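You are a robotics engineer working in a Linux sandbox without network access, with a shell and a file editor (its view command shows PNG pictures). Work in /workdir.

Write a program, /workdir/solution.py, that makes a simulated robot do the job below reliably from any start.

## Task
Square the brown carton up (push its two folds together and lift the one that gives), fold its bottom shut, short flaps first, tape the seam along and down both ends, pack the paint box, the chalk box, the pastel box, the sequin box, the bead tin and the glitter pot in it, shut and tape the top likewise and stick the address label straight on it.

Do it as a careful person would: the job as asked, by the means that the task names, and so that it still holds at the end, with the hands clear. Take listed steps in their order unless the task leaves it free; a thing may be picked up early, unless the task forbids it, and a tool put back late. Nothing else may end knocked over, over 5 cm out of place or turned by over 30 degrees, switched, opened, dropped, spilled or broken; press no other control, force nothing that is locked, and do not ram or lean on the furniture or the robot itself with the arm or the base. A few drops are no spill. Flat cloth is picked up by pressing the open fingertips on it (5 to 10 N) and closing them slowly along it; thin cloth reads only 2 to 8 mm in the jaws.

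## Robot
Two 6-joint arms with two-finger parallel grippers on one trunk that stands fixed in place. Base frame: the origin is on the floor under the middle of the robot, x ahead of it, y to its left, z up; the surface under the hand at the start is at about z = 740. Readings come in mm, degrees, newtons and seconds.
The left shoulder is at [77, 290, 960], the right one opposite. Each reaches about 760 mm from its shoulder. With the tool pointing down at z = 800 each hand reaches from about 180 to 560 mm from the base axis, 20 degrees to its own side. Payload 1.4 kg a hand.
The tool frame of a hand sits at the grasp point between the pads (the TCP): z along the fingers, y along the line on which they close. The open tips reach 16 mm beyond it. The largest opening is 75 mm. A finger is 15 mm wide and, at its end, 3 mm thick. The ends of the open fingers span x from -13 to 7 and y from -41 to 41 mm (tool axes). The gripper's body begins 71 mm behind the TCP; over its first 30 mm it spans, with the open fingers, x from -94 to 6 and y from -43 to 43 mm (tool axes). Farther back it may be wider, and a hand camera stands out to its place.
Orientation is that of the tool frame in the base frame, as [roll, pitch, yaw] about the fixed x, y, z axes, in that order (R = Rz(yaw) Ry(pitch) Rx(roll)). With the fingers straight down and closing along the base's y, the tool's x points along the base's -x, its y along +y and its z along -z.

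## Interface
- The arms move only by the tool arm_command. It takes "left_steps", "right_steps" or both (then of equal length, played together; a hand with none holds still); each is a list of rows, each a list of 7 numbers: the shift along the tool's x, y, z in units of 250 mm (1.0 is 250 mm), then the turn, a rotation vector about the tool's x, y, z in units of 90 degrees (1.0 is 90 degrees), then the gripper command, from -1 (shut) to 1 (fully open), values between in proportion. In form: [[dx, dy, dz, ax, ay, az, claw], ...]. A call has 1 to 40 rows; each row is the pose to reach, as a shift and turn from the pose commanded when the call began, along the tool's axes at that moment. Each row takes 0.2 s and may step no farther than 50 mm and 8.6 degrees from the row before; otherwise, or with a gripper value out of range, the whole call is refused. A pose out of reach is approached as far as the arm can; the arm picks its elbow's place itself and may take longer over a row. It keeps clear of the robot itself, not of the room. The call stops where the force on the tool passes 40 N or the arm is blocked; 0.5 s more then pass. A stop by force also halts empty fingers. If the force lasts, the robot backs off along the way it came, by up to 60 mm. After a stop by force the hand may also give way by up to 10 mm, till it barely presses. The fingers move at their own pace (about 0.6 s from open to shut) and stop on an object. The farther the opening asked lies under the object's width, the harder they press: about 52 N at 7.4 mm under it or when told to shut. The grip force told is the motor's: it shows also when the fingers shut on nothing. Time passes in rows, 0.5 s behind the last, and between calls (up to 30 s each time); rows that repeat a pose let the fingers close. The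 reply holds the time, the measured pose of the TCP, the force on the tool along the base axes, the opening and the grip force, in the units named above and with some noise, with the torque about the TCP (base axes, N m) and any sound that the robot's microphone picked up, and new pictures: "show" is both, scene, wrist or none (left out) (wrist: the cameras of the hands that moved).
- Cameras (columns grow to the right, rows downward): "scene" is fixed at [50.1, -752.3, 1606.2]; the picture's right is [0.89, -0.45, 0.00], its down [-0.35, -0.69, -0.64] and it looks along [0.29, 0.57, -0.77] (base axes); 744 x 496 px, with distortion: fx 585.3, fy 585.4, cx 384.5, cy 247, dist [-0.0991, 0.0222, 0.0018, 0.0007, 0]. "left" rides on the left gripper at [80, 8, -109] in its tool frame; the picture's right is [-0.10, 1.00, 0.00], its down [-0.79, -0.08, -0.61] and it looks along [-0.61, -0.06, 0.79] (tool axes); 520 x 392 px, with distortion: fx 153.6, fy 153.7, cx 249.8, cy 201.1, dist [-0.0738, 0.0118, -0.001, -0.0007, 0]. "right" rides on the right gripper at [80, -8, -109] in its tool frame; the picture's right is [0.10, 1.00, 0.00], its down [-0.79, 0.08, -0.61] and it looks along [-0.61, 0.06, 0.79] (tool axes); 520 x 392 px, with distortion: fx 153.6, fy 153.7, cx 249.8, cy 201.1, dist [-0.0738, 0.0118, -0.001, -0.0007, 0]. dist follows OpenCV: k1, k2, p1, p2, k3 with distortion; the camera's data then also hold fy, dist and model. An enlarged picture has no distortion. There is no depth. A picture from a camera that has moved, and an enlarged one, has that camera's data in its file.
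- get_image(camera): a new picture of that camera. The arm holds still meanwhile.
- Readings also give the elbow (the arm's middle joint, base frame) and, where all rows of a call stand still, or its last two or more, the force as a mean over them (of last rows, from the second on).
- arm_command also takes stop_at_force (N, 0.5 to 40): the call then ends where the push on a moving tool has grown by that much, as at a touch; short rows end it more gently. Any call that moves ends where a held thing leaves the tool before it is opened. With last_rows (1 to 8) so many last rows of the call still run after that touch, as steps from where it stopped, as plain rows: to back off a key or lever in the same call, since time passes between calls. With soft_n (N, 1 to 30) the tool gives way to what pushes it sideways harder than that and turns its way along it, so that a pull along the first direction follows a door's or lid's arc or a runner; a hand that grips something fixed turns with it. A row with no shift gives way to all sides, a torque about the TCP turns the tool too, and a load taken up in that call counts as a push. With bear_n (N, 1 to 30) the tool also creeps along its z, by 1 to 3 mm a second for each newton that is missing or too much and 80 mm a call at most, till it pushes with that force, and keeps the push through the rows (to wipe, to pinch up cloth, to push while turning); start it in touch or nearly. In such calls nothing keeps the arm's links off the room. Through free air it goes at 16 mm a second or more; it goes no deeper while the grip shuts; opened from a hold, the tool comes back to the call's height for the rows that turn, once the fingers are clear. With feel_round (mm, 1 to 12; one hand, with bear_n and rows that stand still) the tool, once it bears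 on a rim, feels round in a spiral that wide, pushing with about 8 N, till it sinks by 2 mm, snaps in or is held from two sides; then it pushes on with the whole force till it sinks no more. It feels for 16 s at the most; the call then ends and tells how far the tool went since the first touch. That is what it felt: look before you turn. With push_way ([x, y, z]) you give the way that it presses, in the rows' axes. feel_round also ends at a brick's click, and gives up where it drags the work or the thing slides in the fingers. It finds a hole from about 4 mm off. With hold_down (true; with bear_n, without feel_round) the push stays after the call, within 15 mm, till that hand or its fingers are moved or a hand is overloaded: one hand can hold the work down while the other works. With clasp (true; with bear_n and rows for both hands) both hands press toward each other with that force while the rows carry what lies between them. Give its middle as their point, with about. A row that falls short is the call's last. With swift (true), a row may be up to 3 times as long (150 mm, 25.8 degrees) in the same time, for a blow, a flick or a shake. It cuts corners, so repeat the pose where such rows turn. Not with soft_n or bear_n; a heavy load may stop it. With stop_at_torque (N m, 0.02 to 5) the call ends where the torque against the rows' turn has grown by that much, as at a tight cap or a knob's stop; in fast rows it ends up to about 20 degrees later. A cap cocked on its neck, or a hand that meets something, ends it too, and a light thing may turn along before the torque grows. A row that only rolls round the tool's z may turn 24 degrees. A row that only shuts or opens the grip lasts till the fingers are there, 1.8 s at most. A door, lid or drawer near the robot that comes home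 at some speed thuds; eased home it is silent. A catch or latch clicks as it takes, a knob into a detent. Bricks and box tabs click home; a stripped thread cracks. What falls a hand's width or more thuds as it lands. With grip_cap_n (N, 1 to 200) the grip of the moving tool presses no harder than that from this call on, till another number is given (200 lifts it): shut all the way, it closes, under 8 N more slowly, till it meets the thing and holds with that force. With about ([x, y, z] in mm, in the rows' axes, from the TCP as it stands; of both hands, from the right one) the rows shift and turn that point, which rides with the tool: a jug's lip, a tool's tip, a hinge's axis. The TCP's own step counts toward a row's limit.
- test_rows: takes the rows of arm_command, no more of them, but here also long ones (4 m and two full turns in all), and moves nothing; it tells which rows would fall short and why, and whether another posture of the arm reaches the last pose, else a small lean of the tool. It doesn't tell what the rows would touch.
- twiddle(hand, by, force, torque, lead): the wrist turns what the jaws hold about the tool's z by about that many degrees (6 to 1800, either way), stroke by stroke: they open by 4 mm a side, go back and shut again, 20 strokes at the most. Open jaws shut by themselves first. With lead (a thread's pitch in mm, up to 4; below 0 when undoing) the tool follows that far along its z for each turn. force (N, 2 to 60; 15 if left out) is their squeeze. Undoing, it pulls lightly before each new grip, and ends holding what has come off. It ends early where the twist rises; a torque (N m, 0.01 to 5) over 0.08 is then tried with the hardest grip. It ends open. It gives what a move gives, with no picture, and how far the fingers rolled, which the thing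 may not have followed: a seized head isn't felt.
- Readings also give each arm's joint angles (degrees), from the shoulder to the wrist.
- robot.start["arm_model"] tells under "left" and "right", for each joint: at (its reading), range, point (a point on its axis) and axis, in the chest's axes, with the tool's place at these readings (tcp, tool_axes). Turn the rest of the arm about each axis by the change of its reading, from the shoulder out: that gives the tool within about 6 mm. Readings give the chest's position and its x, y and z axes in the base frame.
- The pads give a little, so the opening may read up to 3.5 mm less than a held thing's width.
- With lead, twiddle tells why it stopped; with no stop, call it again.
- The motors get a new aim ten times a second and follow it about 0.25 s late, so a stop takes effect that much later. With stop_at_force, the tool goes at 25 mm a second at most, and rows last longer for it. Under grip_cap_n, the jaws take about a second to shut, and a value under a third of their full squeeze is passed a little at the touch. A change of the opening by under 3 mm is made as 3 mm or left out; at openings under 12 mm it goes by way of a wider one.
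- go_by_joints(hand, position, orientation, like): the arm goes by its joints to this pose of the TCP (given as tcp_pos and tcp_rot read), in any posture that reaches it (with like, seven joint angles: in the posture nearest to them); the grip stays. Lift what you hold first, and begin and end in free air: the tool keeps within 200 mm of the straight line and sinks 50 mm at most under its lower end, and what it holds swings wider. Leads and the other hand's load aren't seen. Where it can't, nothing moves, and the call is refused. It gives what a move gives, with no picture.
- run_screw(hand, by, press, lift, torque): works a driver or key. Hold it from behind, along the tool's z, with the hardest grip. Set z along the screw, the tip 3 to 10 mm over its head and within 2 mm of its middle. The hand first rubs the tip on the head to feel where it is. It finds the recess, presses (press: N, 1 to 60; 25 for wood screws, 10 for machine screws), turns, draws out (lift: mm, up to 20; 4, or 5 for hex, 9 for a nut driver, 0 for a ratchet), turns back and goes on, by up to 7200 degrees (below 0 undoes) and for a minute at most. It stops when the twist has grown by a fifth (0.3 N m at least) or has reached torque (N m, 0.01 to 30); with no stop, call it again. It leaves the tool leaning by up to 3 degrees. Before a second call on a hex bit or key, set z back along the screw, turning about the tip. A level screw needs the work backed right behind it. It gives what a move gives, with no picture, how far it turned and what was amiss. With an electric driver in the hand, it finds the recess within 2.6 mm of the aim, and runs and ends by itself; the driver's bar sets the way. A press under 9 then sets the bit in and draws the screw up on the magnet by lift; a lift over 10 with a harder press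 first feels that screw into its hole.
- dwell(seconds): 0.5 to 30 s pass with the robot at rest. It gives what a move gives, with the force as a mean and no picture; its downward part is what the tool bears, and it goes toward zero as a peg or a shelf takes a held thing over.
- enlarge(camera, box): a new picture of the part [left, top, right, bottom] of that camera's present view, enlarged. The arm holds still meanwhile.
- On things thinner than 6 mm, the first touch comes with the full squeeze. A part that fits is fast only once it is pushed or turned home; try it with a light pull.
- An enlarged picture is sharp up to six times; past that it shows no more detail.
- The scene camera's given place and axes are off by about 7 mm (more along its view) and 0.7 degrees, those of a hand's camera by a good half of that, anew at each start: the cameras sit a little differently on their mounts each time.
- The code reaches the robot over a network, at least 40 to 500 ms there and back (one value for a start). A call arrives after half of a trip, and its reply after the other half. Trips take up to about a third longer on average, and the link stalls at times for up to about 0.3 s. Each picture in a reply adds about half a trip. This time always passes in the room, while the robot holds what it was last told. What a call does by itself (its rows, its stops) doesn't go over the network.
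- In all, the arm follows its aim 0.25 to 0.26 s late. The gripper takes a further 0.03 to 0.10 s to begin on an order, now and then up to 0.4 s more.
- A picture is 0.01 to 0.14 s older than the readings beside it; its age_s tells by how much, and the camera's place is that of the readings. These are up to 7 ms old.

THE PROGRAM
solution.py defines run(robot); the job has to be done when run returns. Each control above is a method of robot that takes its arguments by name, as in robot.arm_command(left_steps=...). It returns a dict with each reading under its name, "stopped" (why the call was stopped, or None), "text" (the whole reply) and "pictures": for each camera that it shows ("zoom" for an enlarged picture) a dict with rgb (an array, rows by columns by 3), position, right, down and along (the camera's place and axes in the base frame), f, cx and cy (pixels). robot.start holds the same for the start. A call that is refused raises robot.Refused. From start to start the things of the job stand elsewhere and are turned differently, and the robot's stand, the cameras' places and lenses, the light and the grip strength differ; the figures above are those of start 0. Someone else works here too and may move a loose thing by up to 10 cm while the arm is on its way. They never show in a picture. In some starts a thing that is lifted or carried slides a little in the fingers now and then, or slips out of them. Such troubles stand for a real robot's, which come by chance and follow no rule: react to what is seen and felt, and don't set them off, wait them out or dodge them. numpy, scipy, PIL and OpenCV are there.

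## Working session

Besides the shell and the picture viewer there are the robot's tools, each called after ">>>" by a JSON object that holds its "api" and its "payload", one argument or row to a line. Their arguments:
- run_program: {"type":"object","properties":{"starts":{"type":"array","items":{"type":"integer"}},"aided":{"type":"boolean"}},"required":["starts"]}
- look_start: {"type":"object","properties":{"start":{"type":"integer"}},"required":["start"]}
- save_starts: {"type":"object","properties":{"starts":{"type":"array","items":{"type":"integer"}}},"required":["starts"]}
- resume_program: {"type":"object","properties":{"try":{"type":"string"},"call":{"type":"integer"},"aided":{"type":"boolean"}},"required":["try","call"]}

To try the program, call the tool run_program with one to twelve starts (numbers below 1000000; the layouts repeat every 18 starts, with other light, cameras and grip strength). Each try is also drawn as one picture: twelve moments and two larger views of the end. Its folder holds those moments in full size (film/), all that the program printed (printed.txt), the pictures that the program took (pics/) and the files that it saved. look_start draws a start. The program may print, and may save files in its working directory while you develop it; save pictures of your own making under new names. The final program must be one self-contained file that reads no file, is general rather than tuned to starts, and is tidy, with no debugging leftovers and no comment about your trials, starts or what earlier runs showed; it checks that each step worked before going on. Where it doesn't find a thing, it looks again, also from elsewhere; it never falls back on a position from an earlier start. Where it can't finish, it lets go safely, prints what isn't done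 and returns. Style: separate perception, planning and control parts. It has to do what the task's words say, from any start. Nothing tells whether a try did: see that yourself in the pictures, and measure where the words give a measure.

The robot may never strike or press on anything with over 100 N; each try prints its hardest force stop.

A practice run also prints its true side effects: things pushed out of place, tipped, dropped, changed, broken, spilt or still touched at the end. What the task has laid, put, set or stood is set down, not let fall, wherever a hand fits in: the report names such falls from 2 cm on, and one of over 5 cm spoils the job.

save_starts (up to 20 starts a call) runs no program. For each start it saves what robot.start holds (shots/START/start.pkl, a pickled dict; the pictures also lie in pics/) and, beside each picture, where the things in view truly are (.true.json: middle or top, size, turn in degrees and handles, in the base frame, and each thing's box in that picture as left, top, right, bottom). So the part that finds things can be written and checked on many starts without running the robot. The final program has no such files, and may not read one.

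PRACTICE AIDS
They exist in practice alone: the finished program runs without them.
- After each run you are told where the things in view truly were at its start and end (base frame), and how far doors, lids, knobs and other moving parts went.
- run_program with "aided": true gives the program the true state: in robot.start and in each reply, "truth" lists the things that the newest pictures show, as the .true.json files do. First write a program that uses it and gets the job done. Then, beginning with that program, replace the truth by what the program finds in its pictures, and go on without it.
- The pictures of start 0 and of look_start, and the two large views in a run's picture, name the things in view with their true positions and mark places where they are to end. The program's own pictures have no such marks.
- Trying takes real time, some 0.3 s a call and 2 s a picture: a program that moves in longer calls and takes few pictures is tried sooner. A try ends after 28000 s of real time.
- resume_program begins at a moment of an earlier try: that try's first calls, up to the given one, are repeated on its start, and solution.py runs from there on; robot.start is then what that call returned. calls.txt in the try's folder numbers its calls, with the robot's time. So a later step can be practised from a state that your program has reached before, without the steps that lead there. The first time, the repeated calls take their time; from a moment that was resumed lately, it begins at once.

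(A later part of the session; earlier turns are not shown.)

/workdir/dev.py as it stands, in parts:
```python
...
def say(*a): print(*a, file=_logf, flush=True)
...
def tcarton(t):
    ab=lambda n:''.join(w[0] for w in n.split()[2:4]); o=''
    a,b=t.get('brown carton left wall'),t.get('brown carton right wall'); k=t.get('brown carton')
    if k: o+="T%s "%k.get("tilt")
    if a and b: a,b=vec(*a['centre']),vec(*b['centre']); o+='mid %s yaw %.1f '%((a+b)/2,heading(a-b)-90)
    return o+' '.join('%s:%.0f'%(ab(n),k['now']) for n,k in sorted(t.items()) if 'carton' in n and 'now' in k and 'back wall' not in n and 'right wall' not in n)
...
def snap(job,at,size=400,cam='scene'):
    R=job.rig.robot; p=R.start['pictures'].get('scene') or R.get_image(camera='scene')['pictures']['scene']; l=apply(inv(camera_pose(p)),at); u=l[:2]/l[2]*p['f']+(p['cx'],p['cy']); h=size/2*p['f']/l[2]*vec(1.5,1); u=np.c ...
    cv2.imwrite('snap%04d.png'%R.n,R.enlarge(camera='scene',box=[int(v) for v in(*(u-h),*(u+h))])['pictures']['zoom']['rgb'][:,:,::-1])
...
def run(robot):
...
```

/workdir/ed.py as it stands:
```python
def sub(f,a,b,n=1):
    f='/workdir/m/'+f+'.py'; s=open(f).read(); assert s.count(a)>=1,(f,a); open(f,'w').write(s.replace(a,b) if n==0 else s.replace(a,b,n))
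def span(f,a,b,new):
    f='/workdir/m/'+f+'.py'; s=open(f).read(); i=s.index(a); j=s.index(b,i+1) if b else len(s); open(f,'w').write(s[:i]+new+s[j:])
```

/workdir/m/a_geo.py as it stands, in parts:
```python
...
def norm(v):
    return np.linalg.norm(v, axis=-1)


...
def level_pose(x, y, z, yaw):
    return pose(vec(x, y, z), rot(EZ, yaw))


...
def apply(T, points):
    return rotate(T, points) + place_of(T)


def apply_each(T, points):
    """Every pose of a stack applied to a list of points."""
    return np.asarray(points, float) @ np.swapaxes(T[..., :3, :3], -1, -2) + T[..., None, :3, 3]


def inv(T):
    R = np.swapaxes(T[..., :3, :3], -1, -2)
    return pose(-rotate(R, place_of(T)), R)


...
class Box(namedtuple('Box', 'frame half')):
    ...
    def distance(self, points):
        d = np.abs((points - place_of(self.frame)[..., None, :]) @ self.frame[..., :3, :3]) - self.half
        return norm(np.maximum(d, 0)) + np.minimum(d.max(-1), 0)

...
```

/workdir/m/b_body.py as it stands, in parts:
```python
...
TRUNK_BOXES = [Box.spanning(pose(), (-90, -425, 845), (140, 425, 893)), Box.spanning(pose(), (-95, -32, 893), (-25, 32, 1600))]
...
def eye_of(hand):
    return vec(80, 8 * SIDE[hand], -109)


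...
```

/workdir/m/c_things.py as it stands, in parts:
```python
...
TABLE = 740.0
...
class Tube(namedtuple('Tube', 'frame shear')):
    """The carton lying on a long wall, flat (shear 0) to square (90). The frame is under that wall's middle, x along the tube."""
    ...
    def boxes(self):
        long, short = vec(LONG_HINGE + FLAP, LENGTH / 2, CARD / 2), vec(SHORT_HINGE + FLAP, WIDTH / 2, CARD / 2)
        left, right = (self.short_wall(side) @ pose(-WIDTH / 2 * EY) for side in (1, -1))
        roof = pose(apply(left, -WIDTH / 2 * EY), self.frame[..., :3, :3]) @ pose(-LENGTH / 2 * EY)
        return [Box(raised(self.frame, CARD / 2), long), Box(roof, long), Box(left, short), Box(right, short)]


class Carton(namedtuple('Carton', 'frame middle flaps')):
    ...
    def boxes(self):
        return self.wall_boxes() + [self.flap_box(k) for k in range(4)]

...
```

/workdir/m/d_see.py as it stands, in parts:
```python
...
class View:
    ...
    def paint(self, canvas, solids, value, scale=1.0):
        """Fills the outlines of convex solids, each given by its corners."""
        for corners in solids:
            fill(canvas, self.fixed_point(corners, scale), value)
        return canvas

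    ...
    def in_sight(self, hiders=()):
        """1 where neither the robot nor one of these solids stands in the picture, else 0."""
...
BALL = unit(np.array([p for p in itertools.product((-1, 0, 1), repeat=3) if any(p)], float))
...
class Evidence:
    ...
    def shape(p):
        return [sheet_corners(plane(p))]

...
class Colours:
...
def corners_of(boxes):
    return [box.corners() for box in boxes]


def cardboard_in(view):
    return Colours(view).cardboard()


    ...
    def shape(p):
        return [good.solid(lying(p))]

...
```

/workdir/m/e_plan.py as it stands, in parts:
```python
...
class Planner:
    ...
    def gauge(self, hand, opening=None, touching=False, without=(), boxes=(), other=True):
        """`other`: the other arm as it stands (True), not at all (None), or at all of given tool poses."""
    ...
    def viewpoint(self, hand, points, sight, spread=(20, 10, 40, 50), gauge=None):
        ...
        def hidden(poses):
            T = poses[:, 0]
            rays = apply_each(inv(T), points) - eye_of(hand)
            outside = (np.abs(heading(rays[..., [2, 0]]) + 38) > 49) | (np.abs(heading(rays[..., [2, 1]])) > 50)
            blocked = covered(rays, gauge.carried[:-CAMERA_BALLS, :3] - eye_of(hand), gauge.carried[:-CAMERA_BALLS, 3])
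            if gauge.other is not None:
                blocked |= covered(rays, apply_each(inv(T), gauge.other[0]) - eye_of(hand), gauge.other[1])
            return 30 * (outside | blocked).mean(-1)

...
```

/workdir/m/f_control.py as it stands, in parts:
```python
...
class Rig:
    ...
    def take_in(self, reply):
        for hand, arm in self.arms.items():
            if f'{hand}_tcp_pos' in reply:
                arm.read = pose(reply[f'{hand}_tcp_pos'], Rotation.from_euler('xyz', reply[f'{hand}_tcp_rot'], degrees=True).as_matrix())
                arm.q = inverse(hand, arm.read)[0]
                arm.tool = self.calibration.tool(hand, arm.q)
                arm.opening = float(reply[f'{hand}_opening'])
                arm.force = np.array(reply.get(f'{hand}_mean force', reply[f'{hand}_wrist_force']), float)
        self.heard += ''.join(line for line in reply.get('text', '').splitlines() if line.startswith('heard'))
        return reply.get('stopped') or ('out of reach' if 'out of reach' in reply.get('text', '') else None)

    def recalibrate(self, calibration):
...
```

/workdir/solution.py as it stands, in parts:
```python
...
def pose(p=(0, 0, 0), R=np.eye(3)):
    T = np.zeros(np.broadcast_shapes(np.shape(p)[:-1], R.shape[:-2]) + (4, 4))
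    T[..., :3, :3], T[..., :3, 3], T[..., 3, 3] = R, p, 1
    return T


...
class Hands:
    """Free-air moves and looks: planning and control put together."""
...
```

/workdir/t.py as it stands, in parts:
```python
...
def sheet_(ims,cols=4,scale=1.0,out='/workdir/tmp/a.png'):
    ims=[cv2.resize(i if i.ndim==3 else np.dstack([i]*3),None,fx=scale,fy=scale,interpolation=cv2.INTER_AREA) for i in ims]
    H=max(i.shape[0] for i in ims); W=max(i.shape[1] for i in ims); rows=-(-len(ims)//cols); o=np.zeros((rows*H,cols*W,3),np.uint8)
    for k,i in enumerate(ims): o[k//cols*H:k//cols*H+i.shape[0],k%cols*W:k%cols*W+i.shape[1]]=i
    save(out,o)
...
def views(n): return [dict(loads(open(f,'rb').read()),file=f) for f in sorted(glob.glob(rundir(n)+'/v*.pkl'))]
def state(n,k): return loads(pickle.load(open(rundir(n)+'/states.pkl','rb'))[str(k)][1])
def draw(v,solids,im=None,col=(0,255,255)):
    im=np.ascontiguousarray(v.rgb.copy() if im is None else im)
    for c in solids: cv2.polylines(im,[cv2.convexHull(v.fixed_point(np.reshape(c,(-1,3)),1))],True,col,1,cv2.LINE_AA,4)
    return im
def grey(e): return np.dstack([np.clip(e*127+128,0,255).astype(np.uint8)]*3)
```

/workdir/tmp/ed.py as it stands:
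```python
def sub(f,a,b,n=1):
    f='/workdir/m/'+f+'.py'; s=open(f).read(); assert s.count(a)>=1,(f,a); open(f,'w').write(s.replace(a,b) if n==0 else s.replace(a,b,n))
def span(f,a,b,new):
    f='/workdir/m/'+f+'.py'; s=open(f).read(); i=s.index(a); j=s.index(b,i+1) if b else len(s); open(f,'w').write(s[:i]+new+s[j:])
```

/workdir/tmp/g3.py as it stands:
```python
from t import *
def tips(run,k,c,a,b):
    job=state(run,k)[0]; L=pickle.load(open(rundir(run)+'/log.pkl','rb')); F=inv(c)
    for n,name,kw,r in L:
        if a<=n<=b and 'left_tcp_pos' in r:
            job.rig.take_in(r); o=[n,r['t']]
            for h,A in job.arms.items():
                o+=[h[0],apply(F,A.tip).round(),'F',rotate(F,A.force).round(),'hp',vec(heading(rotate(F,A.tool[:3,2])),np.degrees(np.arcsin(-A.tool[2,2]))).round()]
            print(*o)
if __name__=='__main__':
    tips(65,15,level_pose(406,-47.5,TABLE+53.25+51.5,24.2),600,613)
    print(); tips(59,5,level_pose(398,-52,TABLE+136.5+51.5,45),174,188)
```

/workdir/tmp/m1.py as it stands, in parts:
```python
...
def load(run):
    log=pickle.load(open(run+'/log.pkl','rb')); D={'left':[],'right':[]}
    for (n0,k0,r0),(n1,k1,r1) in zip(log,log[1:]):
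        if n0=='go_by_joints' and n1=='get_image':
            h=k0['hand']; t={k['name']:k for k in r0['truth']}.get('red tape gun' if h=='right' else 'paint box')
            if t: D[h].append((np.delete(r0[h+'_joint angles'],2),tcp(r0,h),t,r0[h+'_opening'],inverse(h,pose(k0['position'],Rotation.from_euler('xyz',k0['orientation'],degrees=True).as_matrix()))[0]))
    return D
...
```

```bash
cd /workdir && cat > T <<'E'
#!/bin/bash
# ./T run.start state a b [tube|carton] : tips and forces from the log
cd /workdir; ./py - "$@" <<'P' | sed 's/\. / /g; s/\.\]/]/g; s/  */ /g; s/\[ /[/g'
import sys
exec(open('tmp/g3.py').read().split('if __name')[0])
r,s=map(int,sys.argv[1].split('.')); k=sys.argv[2]; job=state((r,s),k)[0]
F=pose() if len(sys.argv)<6 else getattr(job,sys.argv[5]).frame
tips((r,s),k,F,int(sys.argv[3]),int(sys.argv[4]))
P
E
chmod +x T; cat >> dev.py <<'E'
WATCH = None; SNAP = 0
_hmove = Hands.move
def hmove(self, paths, **k):
    try: _hmove(self, paths, **k)
    finally:
        R = self.rig.robot
        if WATCH and WATCH[0] <= R.n <= WATCH[1]:
            t = {}
            for c in ('right', 'left', 'scene'):
                t.update({k['name']: k for k in R.get_image(camera=c).get('truth') or []})
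                if 'brown carton left wall' in t and 'brown carton right wall' in t: break
            say('     W', R.n, tcarton(t))
            if SNAP: snap(self, np.mean([a.tip for a in self.arms.values() if a.hand in paths], 0), SNAP)
Hands.move = hmove
E
sed -i 's|^\[ -n "$VB" \].*|echo "VERBOSE = True" >> solution.py; [ -n "$W" ] \&\& echo "WATCH = ($W); SNAP = ${SN:-0}" >> solution.py|' mk; ./T 74.3 2 61 102 | cut -c1-130; ./T 74.5 3 126 137 | cut -c1-130
```

```text
61 156.9 l [368 216 812] F [0 1 1] hp [-57 69] r [303 -113 1015] F [1 0 0] hp [56 65]
62 160.0 l [368 216 812] F [-1 -1 1] hp [-57 69] r [435 -242 803] F [-0 -0 -0] hp [75 74]
63 161.8 l [369 193 755] F [2 1 -0] hp [-57 69] r [438 -228 755] F [-1 0 2] hp [74 74]
64 164.1 l [362 198 737] F [-2 1 6] hp [-58 71] r [431 -231 736] F [-1 -0 3] hp [79 75]
65 165.9 l [362 200 737] F [-1 -0 7] hp [-58 72] r [431 -227 737] F [2 -0 -1] hp [78 74]
66 167.3 l [362 200 737] F [-0 0 8] hp [-58 72] r [433 -226 741] F [0 -1 -2] hp [76 74]
67 168.8 l [362 200 736] F [-1 -0 7] hp [-58 72] r [433 -226 741] F [0 -0 -1] hp [77 74]
68 171.0 l [362 199 736] F [-1 0 13] hp [-58 72] r [429 -208 745] F [-1 -3 -0] hp [81 72]
69 173.3 l [361 199 735] F [-1 1 15] hp [-59 72] r [430 -205 745] F [-0 -10 -0] hp [79 72]
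70 175.1 l [361 199 735] F [-0 2 15] hp [-59 72] r [430 -204 759] F [2 -9 -2] hp [78 73]
71 177.8 l [361 196 736] F [-3 10 18] hp [-59 71] r [431 -200 764] F [5 -17 1] hp [78 72]
72 179.6 l [361 195 736] F [-4 14 20] hp [-60 71] r [430 -198 764] F [2 -20 2] hp [79 72]
73 181.5 l [361 195 737] F [-5 18 19] hp [-61 71] r [430 -197 764] F [2 -24 3] hp [79 72]
74 183.7 l [361 196 736] F [-2 12 19] hp [-60 71] r [430 -197 775] F [4 -17 0] hp [78 72]
75 186.0 l [361 199 735] F [1 4 18] hp [-59 72] r [429 -193 799] F [1 -11 0] hp [76 74]
76 188.2 l [361 199 735] F [-1 2 15] hp [-58 72] r [427 -181 827] F [2 -10 1] hp [76 74]
77 190.7 l [362 200 735] F [-2 0 15] hp [-58 72] r [425 -161 855] F [1 -9 3] hp [75 74]
78 194.2 l [360 199 737] F [1 -0 14] hp [-68 64] r [420 -126 885] F [-1 -8 7] hp [74 74]
79 196.8 l [360 198 737] F [-2 1 13] hp [-69 64] r [414 -88 902] F [-2 -7 6] hp [74 74]
80 199.5 l [360 198 737] F [0 3 9] hp [-69 63] r [412 -80 904] F [-2 -11 8] hp [61 80]
81 203.3 l [360 198 737] F [-0 3 10] hp [-69 63] r [411 -80 904] F [0 -10 9] hp [61 80]
82 207.9 l [360 198 737] F [-1 2 13] hp [-69 63] r [425 -164 869] F [0 -0 1] hp [76 74]
83 209.9 l [364 194 741] F [-1 1 -2] hp [-69 62] r [429 -184 866] F [-2 1 0] hp [75 74]
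84 211.8 l [361 233 788] F [3 -1 -2] hp [-67 62] r [428 -185 912] F [-2 -1 -2] hp [77 74]
85 215.0 l [279 79 1039] F [0 -0 -0] hp [-58 69] r [428 -185 912] F [-0 -0 -2] hp [76 74]
87 218.0 l [279 79 1039] F [1 0 -0] hp [-58 69] r [311 -94 1062] F [1 1 1] hp [61 63]
89 223.9 l [363 223 813] F [0 -0 0] hp [-47 72] r [311 -94 1062] F [1 -0 1] hp [61 63]
90 226.7 l [363 223 812] F [-1 -0 1] hp [-47 72] r [433 -231 850] F [-2 1 0] hp [77 74]
91 229.2 l [368 196 755] F [-2 2 2] hp [-47 72] r [434 -213 755] F [-2 0 0] hp [76 74]
92 231.4 l [361 202 737] F [-1 0 5] hp [-48 74] r [427 -217 736] F [1 0 4] hp [80 75]
93 234.5 l [360 202 737] F [1 1 7] hp [-48 74] r [430 -211 781] F [0 0 -2] hp [78 74]
94 235.9 l [360 202 737] F [1 0 7] hp [-48 74] r [430 -212 784] F [1 -0 -1] hp [78 74]
95 237.3 l [360 202 737] F [1 -0 7] hp [-48 74] r [430 -211 785] F [1 -0 -1] hp [78 74]
96 239.6 l [360 203 736] F [-0 -0 11] hp [-48 74] r [425 -188 791] F [-1 -2 0] hp [82 71]
97 242.1 l [360 203 736] F [0 2 16] hp [-48 74] r [425 -183 796] F [1 -10 4] hp [81 71]
98 243.9 l [360 203 736] F [-1 3 15] hp [-47 74] r [425 -176 808] F [1 -10 3] hp [79 73]
99 246.5 l [360 200 736] F [-2 9 18] hp [-50 74] r [423 -170 814] F [4 -16 9] hp [80 71]
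100 248.5 l [359 199 736] F [-2 14 19] hp [-51 74] r [422 -165 818] F [1 -21 13] hp [81 70]
101 250.3 l [359 208 738] F [-5 19 22] hp [-45 75] r [387 -96 813] F [1 -6 8] hp [101 59]
102 252.7 l [360 202 803] F [0 -0 -1] hp [-51 74] r [387 -96 813] F [-0 -1 0] hp [100 59]
127 302.3 l [324 210 887] F [0 1 0] hp [-62 13] r [257 -81 1064] F [-0 1 1] hp [44 58]
128 306.8 l [327 211 887] F [-0 1 1] hp [-62 13] r [408 -123 887] F [-8 2 1] hp [99 13]
129 308.5 l [335 188 830] F [-1 1 3] hp [-62 13] r [405 -100 828] F [0 -1 2] hp [99 13]
130 311.2 l [337 163 831] F [-4 10 4] hp [-62 12] r [397 -74 829] F [3 -8 0] hp [99 12]
131 319.9 l [431 83 915] F [5 7 -4] hp [-81 13] r [410 -162 916] F [4 -8 -3] hp [74 13]
132 321.2 l [430 83 887] F [0 7 1] hp [-80 13] r [410 -161 886] F [0 -6 3] hp [73 13]
133 322.9 l [431 83 875] F [2 6 -1] hp [-79 13] r [410 -161 875] F [-2 -6 1] hp [71 13]
134 326.2 l [434 130 929] F [-1 -1 -1] hp [-79 14] r [403 -211 930] F [1 2 -3] hp [72 14]
135 330.9 l [321 84 1107] F [-1 1 -3] hp [-53 56] r [403 -210 930] F [0 0 -0] hp [72 14]
137 336.1 l [321 84 1108] F [1 1 -1] hp [-53 55] r [319 -131 1089] F [2 -0 2] hp [46 57]
```

```bash
cd /workdir && ./py - <<'E'
import json,glob
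for s in range(18):
    t={}
    for f in glob.glob(f'shots/{s}/**/*.true.json',recursive=True):
        j=json.load(open(f)); j=j if isinstance(j,list) else j.get('things',j)
        for k in j: t[k['name']]=k
    k=t.get('brown carton inside top') or t.get('brown carton inside')
    g=t.get('red tape gun',{})
    print(s,k and (k.get('top') or k.get('centre'),k['yaw']),'gun',g.get('centre'),g.get('yaw'),'label',t.get('address label',{}).get('centre'))
E
sed -n '/^def find_tube/,/^def find_gun/p' m/d_see.py; sed -n '/^def locate/,/^def /p' m/d_see.py
```

```text
0 ([218.0, -103.0, 828.0], -89.0) gun None None label [602.0, -460.0, 815.0]
1 ([352.0, -80.0, 829.0], -95.0) gun None None label [642.0, -438.0, 815.0]
2 ([339.0, 10.0, 828.0], -107.0) gun None None label [668.0, -367.0, 815.0]
3 ([348.0, 63.0, 828.0], -82.0) gun None None label [711.0, -349.0, 815.0]
4 ([400.0, -45.0, 828.0], -110.0) gun None None label [681.0, -525.0, 815.0]
5 ([320.0, 72.0, 828.0], -77.0) gun None None label [650.0, -284.0, 815.0]
6 ([274.0, 100.0, 828.0], -75.0) gun None None label [684.0, -284.0, 815.0]
7 ([425.0, -45.0, 828.0], -87.0) gun None None label [749.0, -414.0, 815.0]
8 ([440.0, 50.0, 828.0], -79.0) gun None None label [723.0, -356.0, 815.0]
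9 ([353.0, -30.0, 828.0], -90.0) gun None None label [653.0, -460.0, 815.0]
10 ([353.0, 20.0, 828.0], -90.0) gun None None label [653.0, -410.0, 815.0]
11 ([306.0, 24.0, 828.0], -88.0) gun None None label [603.0, -360.0, 815.0]
12 ([393.0, 86.0, 828.0], -101.0) gun None None label [728.0, -326.0, 815.0]
13 ([253.0, -40.0, 828.0], -83.0) gun None None label [602.0, -434.0, 815.0]
14 ([303.0, -80.0, 828.0], -90.0) gun None None label [603.0, -510.0, 815.0]
15 ([357.0, 9.0, 828.0], -93.0) gun None None label [663.0, -337.0, 815.0]
16 ([352.0, 18.0, 828.0], -98.0) gun None None label [730.0, -405.0, 815.0]
17 ([350.0, 86.0, 828.0], -71.0) gun None None label [691.0, -325.0, 815.0]
def find_tube(views, guess=None, hiders=()):
    """The carton as it lies. Without a guess it is taken to be flat."""
    terms = [(cardboard_in, lambda p: corners_of(Tube(lying(p), p[..., 3]).boxes()))]
    if guess is None:
        starts, spread = sweep_over(range(200, 580, 35), range(-200, 230, 35), (-24, -8, 8, 24), (2,)), (20, 20, 6, 0.01)
    else:
        starts = np.r_[flat_place(guess.frame), 0] + sweep_over(AROUND, AROUND, (-15, 0, 15), (2, 30, 60, 90, 120))
        spread = (14, 14, 6, 10)
    found = locate(views, terms, starts, spread, hiders)
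    return found._replace(value=Tube(lying(found.value), abs(found.value[3])))


def find_carton(views, guess, hiders=()):
    """The standing carton and its upper flaps, near a guess."""
    def carton(p):
        return Carton(lying(p), guess.middle, p[..., 3:])

    starts = np.r_[flat_place(guess.frame), guess.flaps] + sweep_over(AROUND, AROUND, (-20, 0, 20), *[(0,)] * 4)
    sweeps = [(3 + k, range(-30, 95, 6)) for k in range(4)]
    found = locate(views, [(cardboard_in, lambda p: corners_of(carton(p).boxes()))], starts, (12, 12, 6, 5, 5, 5, 5), hiders, sweeps,
                   vec(0, 0, 0, 4, 4, 4, 4))
    flaps = found.value[3:]
    return found._replace(value=Carton(lying(found.value), guess.middle, np.where(np.abs(flaps) < 14, 0, flaps)))


def find_good(views, good, guess=None, reach=0.0, hiders=()):
    """The frame of one of the goods: anywhere on the table's left, or within reach of a guess."""
    def its_look(view):
        colours = Colours(view)
        own = colours.like(good.tint, 0.35)
        printed = np.maximum(hulls(own > 0, view, 150), closed(np.maximum(own, colours.white()), view, 5))
        return np.maximum(own, np.minimum(printed, 0.6))

    def shape(p):
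        return [good.solid(lying(p))]

    def shares(evidences):
        """The mean evidence on each place, and in a ring around it."""
        discs = [[drum(lying(places), good.size[0] / 2 + more, 0, good.size[2])] for more in (0, 25)]
        marked, seen = (np.diff([sum(e.sums(disc, getattr(e, layer)) for e in evidences) for disc in discs], axis=0, prepend=0)
                        for layer in ('image', 'seen'))
        return marked / (seen + 300)

    def fit(place):
        starts = place + sweep_over((-12, 0, 12), (-12, 0, 12), (0,) if good.round else range(0, 180, 15))
        found = locate(views, [(its_look, shape)], starts, (7, 7, 10), hiders)
        solids = shape(found.value[None])
        coloured = sum(e.sums(solids)[0] for e in own) / max(sum(e.sums(solids, e.seen)[0] for e in own), 1)
        return Found(lying(found.value), min(found.agreement, 4 * coloured), found.shown)

    places = sweep_over(range(150, 800, 15), range(-150, 600, 15), (0,))
    if guess is not None:
        places = flat_place(guess) * (1, 1, 0) + sweep_over(*[np.arange(-reach, reach + 1, 12)] * 2, (0,))
    colours = [Colours(view) for view in views]
    own, table = ([Evidence(view, np.maximum(marks(c), 0), hiders, 0.25) for view, c in zip(views, colours)]
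                  for marks in (lambda c: c.like(good.tint, 0.55), Colours.table))
    merits = np.subtract(*shares(own)) * (shares(table)[1] + 0.05)
    fits = [fit(place) for place in likeliest(places, merits, 50, 2 if guess is None else 1)]
    return max(fits, key=lambda found: found.agreement * min(found.shown, 0.5))


def find_gun(views, guess=None, hiders=()):
def locate(views, terms, starts, spread, hiders=(), sweeps=(), pull=0.0):
    """The parameters that fit the views best, searched for near the likeliest of `starts`.

    Each term is a function that marks pixels of a view, and one that gives the shape which should cover them.
    `sweeps` names parameters with all the values to try for them; `pull` holds parameters near those of the first start.
    """
    starts, spread = np.atleast_2d(starts).astype(float), np.asarray(spread, float)
    images = [[marks(view) for view in views] for marks, _ in terms]
    rough, fine = ([[Evidence(view, image, hiders, scale) for view, image in zip(views, some)] for some in images] for scale in (0.25, 0.75))

    def merit_by(evidences):
        merits = [covering(some, shape) for some, (_, shape) in zip(evidences, terms)]
        return lambda tried: sum(merit(tried) for merit in merits) - (pull * np.abs(tried - starts[0])).sum(-1)

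    merit = merit_by(rough)
    best, _ = max((search(merit, start, spread, 9, 96) for start in likeliest(starts, merit(starts), 30, 3)), key=lambda f: f[1])
    for share in (0.6, 0.3) if sweeps else ():
        for index, values in sweeps:
            tried = np.tile(best, (len(values) + 1, 1))
            tried[1:, index] = values
            best = tried[np.argmax(merit(tried))]
        best, _ = search(merit, best, share * spread, 7, 96)
    best, _ = search(merit_by(fine), best, spread / 5, 8, 64)
    solids = terms[0][1](best[None])
    agreed, shown = (sum(e.sums(solids, getattr(e, layer))[0] for e in fine[0]) for layer in ('image', 'seen'))
    return Found(best, float(agreed / max(shown, 1)), float(shown / max(sum(e.area(solids) for e in fine[0]), 1)))


def closed(image, view, millimetres):
```

```bash
cd /workdir && cat t.py | head -70; sed -n '/^class Evidence/,/^def covering/p' m/d_see.py; sed -n '/^class View/,/^class Colours/p' m/d_see.py; grep -n "TRUNK_BOXES" m/*.py
```

```text
# dev helpers on top of the real modules
import glob, json, pickle, sys, os, time
for _f in sorted(glob.glob('/workdir/m/[a-z]_*.py')): exec(compile(open(_f).read(),_f,'exec'))
np.set_printoptions(precision=1,suppress=True,linewidth=170)
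def save(n,rgb): cv2.imwrite(n,rgb[:,:,::-1] if rgb.ndim==3 else rgb)
def sheet_(ims,cols=4,scale=1.0,out='/workdir/tmp/a.png'):
    ims=[cv2.resize(i if i.ndim==3 else np.dstack([i]*3),None,fx=scale,fy=scale,interpolation=cv2.INTER_AREA) for i in ims]
    H=max(i.shape[0] for i in ims); W=max(i.shape[1] for i in ims); rows=-(-len(ims)//cols); o=np.zeros((rows*H,cols*W,3),np.uint8)
    for k,i in enumerate(ims): o[k//cols*H:k//cols*H+i.shape[0],k%cols*W:k%cols*W+i.shape[1]]=i
    save(out,o)
def text(im,s,y=14):
    im=np.ascontiguousarray(im); cv2.putText(im,str(s),(3,y),0,0.5,(0,0,0),3); cv2.putText(im,str(s),(3,y),0,0.5,(255,255,0),1); return im
def rundir(n=None): return sorted(glob.glob('/workdir/runs/*'))[-1] if n is None else glob.glob('/workdir/runs/%03d_start%s'%(n if isinstance(n,tuple) else (n,'*')))[0]
import io
def loads(b):
    class U(pickle.Unpickler):
        def persistent_load(self,n): return None if n=='#robot' else globals()[n]
    return U(io.BytesIO(b)).load()
def views(n): return [dict(loads(open(f,'rb').read()),file=f) for f in sorted(glob.glob(rundir(n)+'/v*.pkl'))]
def state(n,k): return loads(pickle.load(open(rundir(n)+'/states.pkl','rb'))[str(k)][1])
def draw(v,solids,im=None,col=(0,255,255)):
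    im=np.ascontiguousarray(v.rgb.copy() if im is None else im)
    for c in solids: cv2.polylines(im,[cv2.convexHull(v.fixed_point(np.reshape(c,(-1,3)),1))],True,col,1,cv2.LINE_AA,4)
    return im
def grey(e): return np.dstack([np.clip(e*127+128,0,255).astype(np.uint8)]*3)
class Evidence:
    """A picture's say on where a thing is: above 0 in pixels that look like it, below in those that do not."""

    def __init__(self, view, image, hiders=(), scale=0.5):
        self.view, self.scale, seen = view, scale, view.in_sight(hiders)
        self.image, self.seen = (cv2.resize(layer, None, fx=scale, fy=scale, interpolation=cv2.INTER_AREA)
                                 for layer in (image.astype(np.float32) * seen, seen))

    def area(self, solids):
        """The pixels that one shape would cover in a picture without borders."""
        pixels = [self.view.fixed_point(corners[0], 0.25) for corners in solids]
        low = np.concatenate(pixels).min(0)
        canvas = np.zeros(np.minimum((np.concatenate(pixels).max(0) - low)[::-1] // 16 + 2, 1500), np.uint8)
        for outline in pixels:
            fill(canvas, outline - low, 1)
        return 16.0 * np.count_nonzero(canvas)

    def sums(self, solids, image=None):
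        """The evidence within each of a stack of shapes; a shape is a list of convex solids."""
        image = (self.image if image is None else image).ravel()
        pixels = [self.view.fixed_point(corners, self.scale) for corners in solids]
        canvas, sums = np.zeros_like(self.image), []
        for shape in zip(*pixels):
            canvas.fill(0)
            for outline in shape:
                fill(canvas, outline, 1)
            sums.append(canvas.ravel() @ image)
        return np.array(sums) / self.scale ** 2


def covering(evidences, shape):
class View:
    """An enlarged picture with its camera's true pose. `screens` are balls around the robot's parts that may hide things."""

    def __init__(self, picture, hand, lens, calibration, screens):
        self.rgb, self.matrix, self.hand = np.asarray(picture['rgb'], np.uint8), camera_matrix(picture), hand
        self.mount, self.white, self.screens = lens.mount, lens.white, screens
        self.q = inverse(hand, camera_pose(picture) @ inv(lens.mount))[0]
        self.sag = Calibration.sag(hand, self.q)
        self.pose = calibration.tool(hand, self.q, self.sag) @ calibration.mounts[hand] @ self.mount

    def project(self, points, camera=None):
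        camera = self.pose if camera is None else camera
        local = (points - place_of(camera)) @ camera[:3, :3]
        return local[..., :2] / np.maximum(local[..., 2:], 5) * self.matrix.diagonal()[:2] + self.matrix[:2, 2]

    def on_plane(self, pixels, plane, camera=None):
        """Where the rays of these pixels meet the x-y plane of a frame."""
        camera = self.pose if camera is None else camera
        xy = (np.asarray(pixels, float) - self.matrix[:2, 2]) / self.matrix.diagonal()[:2]
        rays, normal = rotate(camera, vec(xy[..., 0], xy[..., 1], 1)), plane[:3, 2]
        return place_of(camera) + rays * ((place_of(plane) - place_of(camera)) @ normal / (rays @ normal))[..., None]

    def flattened(self, image, plane, low, high, step=1.0):
        """The image as it lies on the x-y plane of a frame; columns go along x."""
        x, y = np.meshgrid(np.arange(low[0], high[0], step), np.arange(low[1], high[1], step))
        pixels = self.project(apply(plane, vec(x, y, 0))).astype(np.float32)
        return cv2.remap(image, pixels, None, cv2.INTER_LINEAR)

    def paint(self, canvas, solids, value, scale=1.0):
        """Fills the outlines of convex solids, each given by its corners."""
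        for corners in solids:
            fill(canvas, self.fixed_point(corners, scale), value)
        return canvas

    def fixed_point(self, points, scale):
        return np.clip(((self.project(points) + 0.5) * scale - 0.5) * 16, -1e5, 1e5).round().astype(np.int32)

    def in_sight(self, hiders=()):
        """1 where neither the robot nor one of these solids stands in the picture, else 0."""
        plate = TRUNK_BOXES[0]
        edge = np.linspace(-1, 1, 9)[:, None] * plate.half[1] * EY
        slabs = [Box(shifted(plate.frame, d), plate.half * (1, 1 / 8, 1) + 6).corners() for d in edge]
        balls = [centre + radius * BALL for centres, radii in self.screens for centre, radius in zip(centres, radii + 2)]
        ahead = [solid for solid in slabs + balls + list(hiders) if (apply_each(inv(self.pose), solid)[:, 2] > 5).all()]
        return self.paint(np.ones(self.rgb.shape[:2], np.float32), ahead, 0)


BALL = unit(np.array([p for p in itertools.product((-1, 0, 1), repeat=3) if any(p)], float))


def fill(canvas, pixels, value):
    cv2.fillConvexPoly(canvas, cv2.convexHull(pixels), value, shift=4)


def blurred(image, sigma):
    return cv2.GaussianBlur(image, (0, 0), sigma)


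class Evidence:
    """A picture's say on where a thing is: above 0 in pixels that look like it, below in those that do not."""

    def __init__(self, view, image, hiders=(), scale=0.5):
        self.view, self.scale, seen = view, scale, view.in_sight(hiders)
        self.image, self.seen = (cv2.resize(layer, None, fx=scale, fy=scale, interpolation=cv2.INTER_AREA)
                                 for layer in (image.astype(np.float32) * seen, seen))

    def area(self, solids):
        """The pixels that one shape would cover in a picture without borders."""
        pixels = [self.view.fixed_point(corners[0], 0.25) for corners in solids]
        low = np.concatenate(pixels).min(0)
        canvas = np.zeros(np.minimum((np.concatenate(pixels).max(0) - low)[::-1] // 16 + 2, 1500), np.uint8)
        for outline in pixels:
            fill(canvas, outline - low, 1)
        return 16.0 * np.count_nonzero(canvas)

    def sums(self, solids, image=None):
        """The evidence within each of a stack of shapes; a shape is a list of convex solids."""
        image = (self.image if image is None else image).ravel()
        pixels = [self.view.fixed_point(corners, self.scale) for corners in solids]
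        canvas, sums = np.zeros_like(self.image), []
        for shape in zip(*pixels):
            canvas.fill(0)
            for outline in shape:
                fill(canvas, outline, 1)
            sums.append(canvas.ravel() @ image)
        return np.array(sums) / self.scale ** 2


def covering(evidences, shape):
    """The merit of parameters: the evidence that their shape covers."""
    def merit(tried):
        solids = shape(tried)
        return sum(e.sums(solids) for e in evidences)
    return merit


def likeliest(tried, merits, apart, most):
    """The best of the tried parameters, no two of them with their first two closer than `apart`."""
    chosen = []
    for candidate in tried[np.argsort(-merits)]:
        if all(norm(candidate[:2] - other[:2]) >= apart for other in chosen):
            chosen.append(candidate)
            if len(chosen) == most:
                break
    return chosen


# ---------------------------------------------------------------------------------- the sheet and the calibration
def brighter_than_around(view, sigma):
    """Stands out at the rim of white paper, whatever is printed on it."""
    paper = cv2.morphologyEx(blurred(view.rgb[..., 2].astype(np.float32), 0.8), cv2.MORPH_CLOSE, np.ones((31, 31) if sigma > 4 else (5, 5)))
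    light = np.log(paper + 20)
    return np.clip((light - blurred(light, sigma)) / 0.06, -1, 1)


def find_sheet(view):
    """The sheet's frame as this view has it, and the share of its outline that was seen."""
    levels = [(Evidence(view, brighter_than_around(view, sigma), scale=scale), spread) for sigma, scale, spread in (
        (14, 0.25, (15, 15, 12, 3, 4, 2.5)), (6, 0.5, (6, 5, 5, 2, 2, 1)), (2.5, 1, (1.5, 1, 1, 0.5, 0.5, 0.2)))]

    def plane(p):
        middle = pose(SHEET_HEIGHT / 2 * EY)
        return sheet_plane(p[..., 0], p[..., 1], 0) @ middle @ pose(p[..., 2:3] * EY, from_rotvec(p[..., 3:])) @ inv(middle)

    def shape(p):
        return [sheet_corners(plane(p))]

    def refined(p):
        for evidence, spread in levels:
            p, _ = search(covering([evidence], shape), p, spread, 11, 96)
        corners = view.project(sheet_corners(plane(p)))
        rim = np.concatenate([np.linspace(corners[k - 1], corners[k], 20) for k in range(4)])
        inward = 2.5 * unit(corners.mean(0) - rim)
        inner, outer = (cv2.remap(evidence.image, (rim + d)[None].astype(np.float32), None, cv2.INTER_LINEAR) for d in (inward, -inward))
        return plane(p), float(np.mean(inner - outer > 0.5))

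    places = np.array([(x, y, up, 0, 0, 0) for x in range(440, 800, 25) for y in range(-320, 220, 20) for up in (-30, 0, 30)], float)
    found = []
    for place in likeliest(places, levels[0][0].sums(shape(places)), 35, 8):
        found.append(refined(place))
        if found[-1][1] > 0.9:
            break
    return max(found, key=lambda f: f[1])


class SheetPrint:
    """The print on the sheet, taken from one view, as a target that other views are measured against."""
    PATCH, BORDER = 22, 70

    def __init__(self, view, plane):
        self.low = vec(-SHEET_WIDTH / 2, 0) - self.BORDER
        self.high = vec(SHEET_WIDTH / 2, SHEET_HEIGHT) + self.BORDER
        self.image, seen = self.flat(view, plane)
        inside = np.zeros(self.image.shape, np.uint8)
        inside[self.BORDER + self.PATCH:-self.BORDER - self.PATCH, self.BORDER + self.PATCH:-self.BORDER - self.PATCH] = 1
        self.spots = cv2.goodFeaturesToTrack(self.image, 70, 0.03, 24, mask=inside & seen, blockSize=25)[:, 0].astype(int)

    def flat(self, view, plane):
        grey = cv2.cvtColor(view.rgb, cv2.COLOR_RGB2GRAY).astype(np.float32)
        image, seen = (view.flattened(layer, plane, self.low, self.high) for layer in (grey, view.in_sight()))
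        return blurred(image, 1.5), cv2.erode((seen > 0.99).astype(np.uint8), np.ones((2 * self.PATCH + 1,) * 2))

    def shifts(self, view, plane, reach):
        """For the spots that the view shows: their numbers, and their places on the plane."""
        (image, seen), r, found = self.flat(view, plane), self.PATCH, []
        for k, (x, y) in enumerate(self.spots):
            area = image[y - r - reach:y + r + reach + 1, x - r - reach:x + r + reach + 1]
            match = cv2.matchTemplate(area, self.image[y - r:y + r + 1, x - r:x + r + 1], cv2.TM_CCOEFF_NORMED)
            _, best, _, (i, j) = cv2.minMaxLoc(match)
            if best > 0.85 and 0 < min(i, j) and max(i, j) < 2 * reach and seen[y + j - reach, x + i - reach]:
                found.append((k, x + i - reach + summit(match[j, i - 1:i + 2]), y + j - reach + summit(match[j - 1:j + 2, i])))
        found = np.reshape(found, (-1, 3))
        return found[:, 0].astype(int), vec(*(found[:, 1:] + self.low).T, 0)

    def sighting(self, view, plane):
        """Points of the sheet with the pixels at which the view shows them, or None."""
        for reach, tolerance in ((self.BORDER - 5, 5.0), (8, 1.5)):
            numbers, places = self.shifts(view, plane, reach)
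            if len(numbers) < 10:
                return None
            points, pixels = vec(*(self.spots[numbers] + self.low).T, 0), view.project(apply(plane, places))
            _, agree = cv2.findHomography(points[:, :2], places[:, :2], cv2.RANSAC, tolerance)
            if agree is None or agree.sum() < 10:
                return None
            points, pixels = points[agree[:, 0] > 0], pixels[agree[:, 0] > 0]
            moved = least_squares(lambda p: (view.project(apply(plane @ pose(p[:3], from_rotvec(p[3:])), points)) - pixels).ravel(), np.zeros(6)).x
            plane = plane @ pose(moved[:3], from_rotvec(moved[3:]))
        return view, points, pixels


def summit(three):
    """Where a parabola through three values peaks, from the middle one."""
    return 0.5 * (three[0] - three[2]) / min(three[0] - 2 * three[1] + three[2], -1e-9)


def calibrate(sightings, plane):
    """The robot's errors and the sheet's frame that explain all sightings best, and the error left, in pixels."""
    sheet_spread = vec(60, 60, 10, 0.15, 0.5)  # x, y, yaw, lean, z
    print_spread = np.full(8, 0.7)  # how far the print's corners may be off
    play = np.tile(vec(0.06, 0.04, 0.04, 0.08, 0.12, 0.15), len(sightings))  # of the joints, from view to view
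    spreads = [Calibration.SPREAD, sheet_spread, print_spread, play]
    start = vec(*place_of(plane)[:2], heading(-plane[:3, 2]), SHEET_LEAN, SHEET_FOOT)
    views = [view for view, _, _ in sightings]
    q, sag, hands = (np.array([getattr(view, name) for view in views]) for name in ('q', 'sag', 'hand'))
    mounts = np.array([view.mount for view in views])

    def parts(x):
        errors, sheet, stretch, slips = np.split(x * np.concatenate(spreads), np.cumsum([len(s) for s in spreads[:-1]]))
        return Calibration(errors), sheet_plane(*(start + sheet)), np.pad(stretch.reshape(4, 2), ((0, 0), (0, 1))), slips.reshape(-1, 6)

    def misses(x):
        calibration, sheet, stretch, slips = parts(x)
        cameras, out = np.zeros(mounts.shape), []
        for hand in HANDS:
            own = hands == hand
            cameras[own] = calibration.tool(hand, q[own], (sag + slips)[own]) @ calibration.mounts[hand] @ mounts[own]
        for (view, points, pixels), camera in zip(sightings, cameras):
            u, v = points[:, :1] / SHEET_WIDTH + 0.5, points[:, 1:2] / SHEET_HEIGHT
            true = points + np.hstack([(1 - u) * (1 - v), u * (1 - v), u * v, (1 - u) * v]) @ stretch
            out.append(view.project(apply_each(sheet, true), camera) - pixels)
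        return np.concatenate(out).ravel()

    x = least_squares(lambda x: np.r_[misses(x) / 0.5, x], np.zeros(sum(map(len, spreads))), method='lm', ftol=1e-4).x
    return (*parts(x)[:2], float(np.sqrt(np.mean(misses(x) ** 2))))


def paper_white(sightings):
    """The tint of the sheet's paper in these sightings."""
    paper = []
    for view, _, pixels in sightings:
        inside = np.zeros(view.rgb.shape[:2], np.uint8)
        fill(inside, (16 * pixels).astype(np.int32), 1)
        paper.append(view.rgb[(inside > 0) & (view.rgb.max(-1) < 253)])
    paper = np.concatenate(paper).astype(np.float32)
    return np.median(tint_of(paper[paper.sum(-1) >= np.percentile(paper.sum(-1), 60)]), 0)


# --------------------------------------------------------------------------------------------------------- colours
CARDBOARD, TAPE_ROLL, RED = (0.185, -0.28), (0.38, -0.76), (0.92, -0.1)


def tint_of(rgb):
    """Red and blue against green, whatever the brightness."""
    logs = np.log(rgb + 8)
    return logs[..., ::2] - logs[..., 1:2]


class Colours:
m/b_body.py:14:TRUNK_BOXES = [Box.spanning(pose(), (-90, -425, 845), (140, 425, 893)), Box.spanning(pose(), (-95, -32, 893), (-25, 32, 1600))]
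m/d_see.py:67:        plate = TRUNK_BOXES[0]
m/e_plan.py:46:        for box in TRUNK_BOXES:
```

```bash
cd /workdir && ./py - <<'E'
from t import *
V=[v for v in views((74,0)) if v['tag'] in '12']
print([v['file'][-7:] for v in V][:12])
V=[v for v in V if 57<=int(v['file'][-7:-4])<=60]
T=Tube(level_pose(262,-102,TABLE,1),2)
ims=[]
for v in V:
    w=v['view']; ims+=[draw(w,corners_of(T.boxes())),grey(cardboard_in(w)*w.in_sight())]
sheet_(ims,2,0.9)
E
```

```text
['042.pkl', '044.pkl', '046.pkl', '048.pkl', '050.pkl', '052.pkl', '054.pkl', '056.pkl', '058.pkl', '060.pkl', '062.pkl', '064.pkl']
```

View /workdir/tmp/a.png

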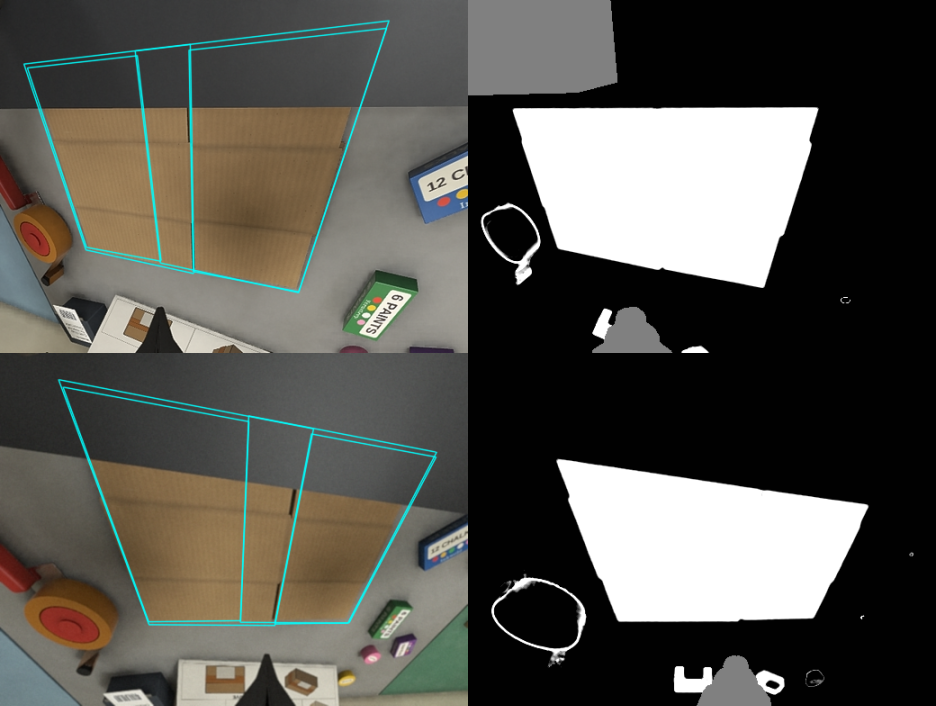

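```bash
cd /workdir && ./py - <<'E'
from ed import *
span('d_see',"        plate = TRUNK_BOXES[0]","BALL = unit",'''        plate = apply_each(TRUNK_BOXES[0].frame, LATTICE * (TRUNK_BOXES[0].half + 4))
        local = apply_each(inv(self.pose), plate)
        balls = [centre + radius * BALL for centres, radii in self.screens for centre, radius in zip(centres, radii + 2)]
        ahead = [solid for solid in balls + list(hiders) if (apply_each(inv(self.pose), solid)[:, 2] > 5).all()]
        ahead += [part for part in [plate[local[:, 2] > 0.2 * norm(local)]] if len(part)]
        return self.paint(np.ones(self.rgb.shape[:2], np.float32), ahead, 0)


LATTICE = np.array(list(itertools.product(np.linspace(-1, 1, 13), np.linspace(-1, 1, 35), (-1, 1))))
''')
sub('e_plan',"""            if gauge.other is not None:
                blocked |=""","""            sight_lines = points + np.linspace(0.1, 0.7, 7)[:, None, None, None] * (apply(T, eye_of(hand))[:, None] - points)
            blocked |= (TRUNK_BOXES[0].distance(sight_lines.reshape(-1, 3)).reshape(sight_lines.shape[:3]) < 5).any(0)
            if gauge.other is not None:
                blocked |=""")
sub('f_control',"""        return reply.get('stopped') or ('out of reach' if 'out of reach' in reply.get('text', '') else None)
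""","""        misses = np.array(re.findall(r'short by ([\\d.]+) mm and ([\\d.]+) degrees', reply.get('text', '')), float)
        if 'out of reach' in reply.get('text', ''):
            for hand, arm in self.arms.items():
                arm.adrift |= f'{hand} hand out of reach' in reply['text']
            if not len(misses) or np.any(misses > (8, 3)):
                return reply.get('stopped') or 'out of reach'
        return reply.get('stopped')
""")
E
head -12 m/a_geo.py; grep -n "def distance" -A8 m/a_geo.py; grep -h "out of reach" runs/*/dev.txt | cut -c1-260 | sort -u -k5,20 | head -8; R=74.5:3 U=4 W=126,150 SN=520 ./mk
```

```text
"""Squares a flat carton up, tapes its bottom, packs it, tapes its top and labels it, with two arms.

Parts: geometry, the robot's body, the things of the job, perception, planning, control, and the job itself.
Lengths are in mm, angles in degrees, forces in N; poses are 4 x 4 matrices in the base frame.
"""
import itertools
from collections import namedtuple

import cv2
import numpy as np
from scipy.optimize import least_squares
from scipy.spatial.transform import Rotation
144:    def distance(self, points):
145-        d = np.abs((points - place_of(self.frame)[..., None, :]) @ self.frame[..., :3, :3]) - self.half
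146-        return norm(np.maximum(d, 0)) + np.minimum(d.max(-1), 0)
147-
148-    def corners(self):
149-        return apply_each(self.frame, self.half * list(itertools.product((-1, 1), repeat=3)))
150-
151-
152-def search(merit, centre, spread, rounds=5, count=160, seed=0):
move 33 r [ 251. -234.  879.] err [ 13.   3. -34.] 1d F [ 1.2 -0.1  3.6] o 21.8 ["right hand out of reach, approached as far as the arm can: row 2 (row 2: the arm would meet the robot's body; short by 7.0 mm and 2.0 degrees)"]
move 31 r [ 252. -234.  879.] err [ 9.  2. -4.] 1d F [0.9 1.  3.7] o 21.8 ["right hand out of reach, approached as far as the arm can: row 17 (row 17: the arm would meet the robot's body; short by 5.0 mm and 1.0 degrees)"]
ValueError: out of reach [495.4  88.6 873.1]
  ! 147 arm_command left hand out of reach, approached as far as the arm can: row 1 (row 1: the arm would meet the other arm; short by 12.0 mm and 6.0 degrees)
  ! 151 arm_command right hand out of reach, approached as far as the arm can: row 15 (row 15: the arm would meet the other arm; short by 8.0 mm and 6.0 degrees)
  ! 146 arm_command left hand out of reach, approached as far as the arm can: row 2 (row 2: the arm would meet the other arm; short by 12.0 mm and 3.0 degrees)
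  ! 678 arm_command right hand out of reach, approached as far as the arm can: row 3 (row 3: the arm would meet the other arm; short by 10.0 mm and 0.0 degrees)
  ! 160 arm_command left hand out of reach, approached as far as the arm can: row 6 (row 6: the arm would meet the robot's body; short by 3.0 mm and 1.0 degrees) | stopped in row 7 (right hand): the arm was blocked (hand on something outside); the commanded po
resume 074_start5 122
00:45:20
```

```bash
cd /workdir && sed -i 's/^import itertools$/import itertools\nimport re/' m/a_geo.py && R=74.5:3 U=4 W=126,150 SN=520 ./mk
```

```text
resume 074_start5 122
00:45:28
```

>>> {"api": "resume_program", "payload": {
  "try": "074_start5",
  "call": 122,
  "aided": true
}}

```text
start 5: the program ran to its end; ended at 342 s after 36 calls; force stops 0; side effects: none; picture: runs/075_start5/film.png
truly, at the start (base frame, mm): brown carton middle [363.0, 83.0, 742.0], turned -77.0 degrees; paint box middle [436.0, 311.0, 754.0], turned -36.0 degrees; brown carton inside top [320.0, 72.0, 828.0], turned -77.0 degrees; chalk box middle [295.0, 313.0, 751.0], turned -25.0 degrees; pastel box middle [286.0, 460.0, 750.0], turned 119.0 degrees; sequin box middle [571.0, 346.0, 752.0], turned 66.0 degrees; bead tin middle [640.0, 448.0, 752.0], turned 24.0 degrees; glitter pot middle [396.0, 424.0, 756.0], turned 9.0 degrees; address label middle [650.0, -284.0, 815.0], turned -123.0 degrees; brown carton front bottom flap middle [272.0, 61.0, 742.0], turned to 0.0 degrees (shut 90.0, open 0.0); brown carton left bottom flap middle [268.0, 96.0, 749.0], turned to 0.0 degrees (shut 90.0, open 0.0); brown carton left wall middle [355.0, 117.0, 749.0], turned to 2.0 degrees (shut 90.0, open 0.0); brown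 carton back bottom flap middle [311.0, -104.0, 752.0], turned to 0.0 degrees (shut 90.0, open 0.0); brown carton back wall middle [402.0, -83.0, 752.0], turned to 178.0 degrees (shut 90.0, open 0.0); brown carton right bottom flap middle [323.0, -138.0, 745.0], turned to -0.0 degrees (shut 90.0, open 0.0); brown carton right wall middle [410.0, -117.0, 745.0], turned to 2.0 degrees (shut 90.0, open 0.0)
truly, at the end (base frame, mm): brown carton middle [329.0, -6.0, 876.0], turned -94.0 degrees; paint box middle [436.0, 311.0, 754.0], turned -36.0 degrees; brown carton inside top [416.0, -11.0, 921.0], turned -94.0 degrees; chalk box middle [295.0, 313.0, 751.0], turned -25.0 degrees; pastel box middle [286.0, 460.0, 750.0], turned 119.0 degrees; sequin box middle [571.0, 346.0, 752.0], turned 66.0 degrees; bead tin middle [640.0, 448.0, 752.0], turned 24.0 degrees; glitter pot middle [396.0, 424.0, 756.0], turned 9.0 degrees; address label middle [650.0, -284.0, 815.0], turned -123.0 degrees; brown carton right bottom flap middle [405.0, -152.0, 966.0], turned to -0.0 degrees (shut 90.0, open 0.0); brown carton front bottom flap middle [330.0, -6.0, 970.0], turned to 0.7 degrees (shut 90.0, open 0.0); brown carton left bottom flap middle [421.0, 91.0, 966.0], turned to 0.0 degrees (shut 90.0, open 0.0); brown carton back bottom flap middle [496.0, -54.0, 970.0], turned to 0.0 degrees (shut 90.0, open 0.0); brown carton right wall middle [405.0, -152.0, 876.0], turned to 77.1 degrees (shut 90.0, open 0.0); brown carton left wall middle [421.0, 91.0, 876.0], turned to 77.1 degrees (shut 90.0, open 0.0); brown carton back wall middle [496.0, -54.0, 876.0], turned to 102.9 degrees (shut 90.0, open 0.0)
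truly, parts that move: brown carton front bottom flap turns from 90 (shut) to 0 (open) degrees: 0 at the start, 0 to 0.7 on the way, 0.7 at the end; brown carton left bottom flap turns from 90 (shut) to 0 (open) degrees: 0 at the start, 0 to 0 on the way, 0 at the end; brown carton left wall turns from 90 (shut) to 0 (open) degrees: 2 at the start, 2 to 105.6 on the way, 77.1 at the end; brown carton back bottom flap turns from 90 (shut) to 0 (open) degrees: 0 at the start, 0 to 0 on the way, 0 at the end; brown carton back wall turns from 90 (shut) to 0 (open) degrees: 178 at the start, 45 to 178 on the way, 102.9 at the end; brown carton right bottom flap turns from 90 (shut) to 0 (open) degrees: -0 at the start, -0 to -0 on the way, -0 at the end; brown carton right wall turns from 90 (shut) to 0 (open) degrees: 2 at the start, 2 to 135 on the way, 77.1 at the end; brown carton left top flap turns from 90 (shut) to 0 (open) degrees: 0 at the start, 0 to 2.8 on the way, 1.1 at the end
```

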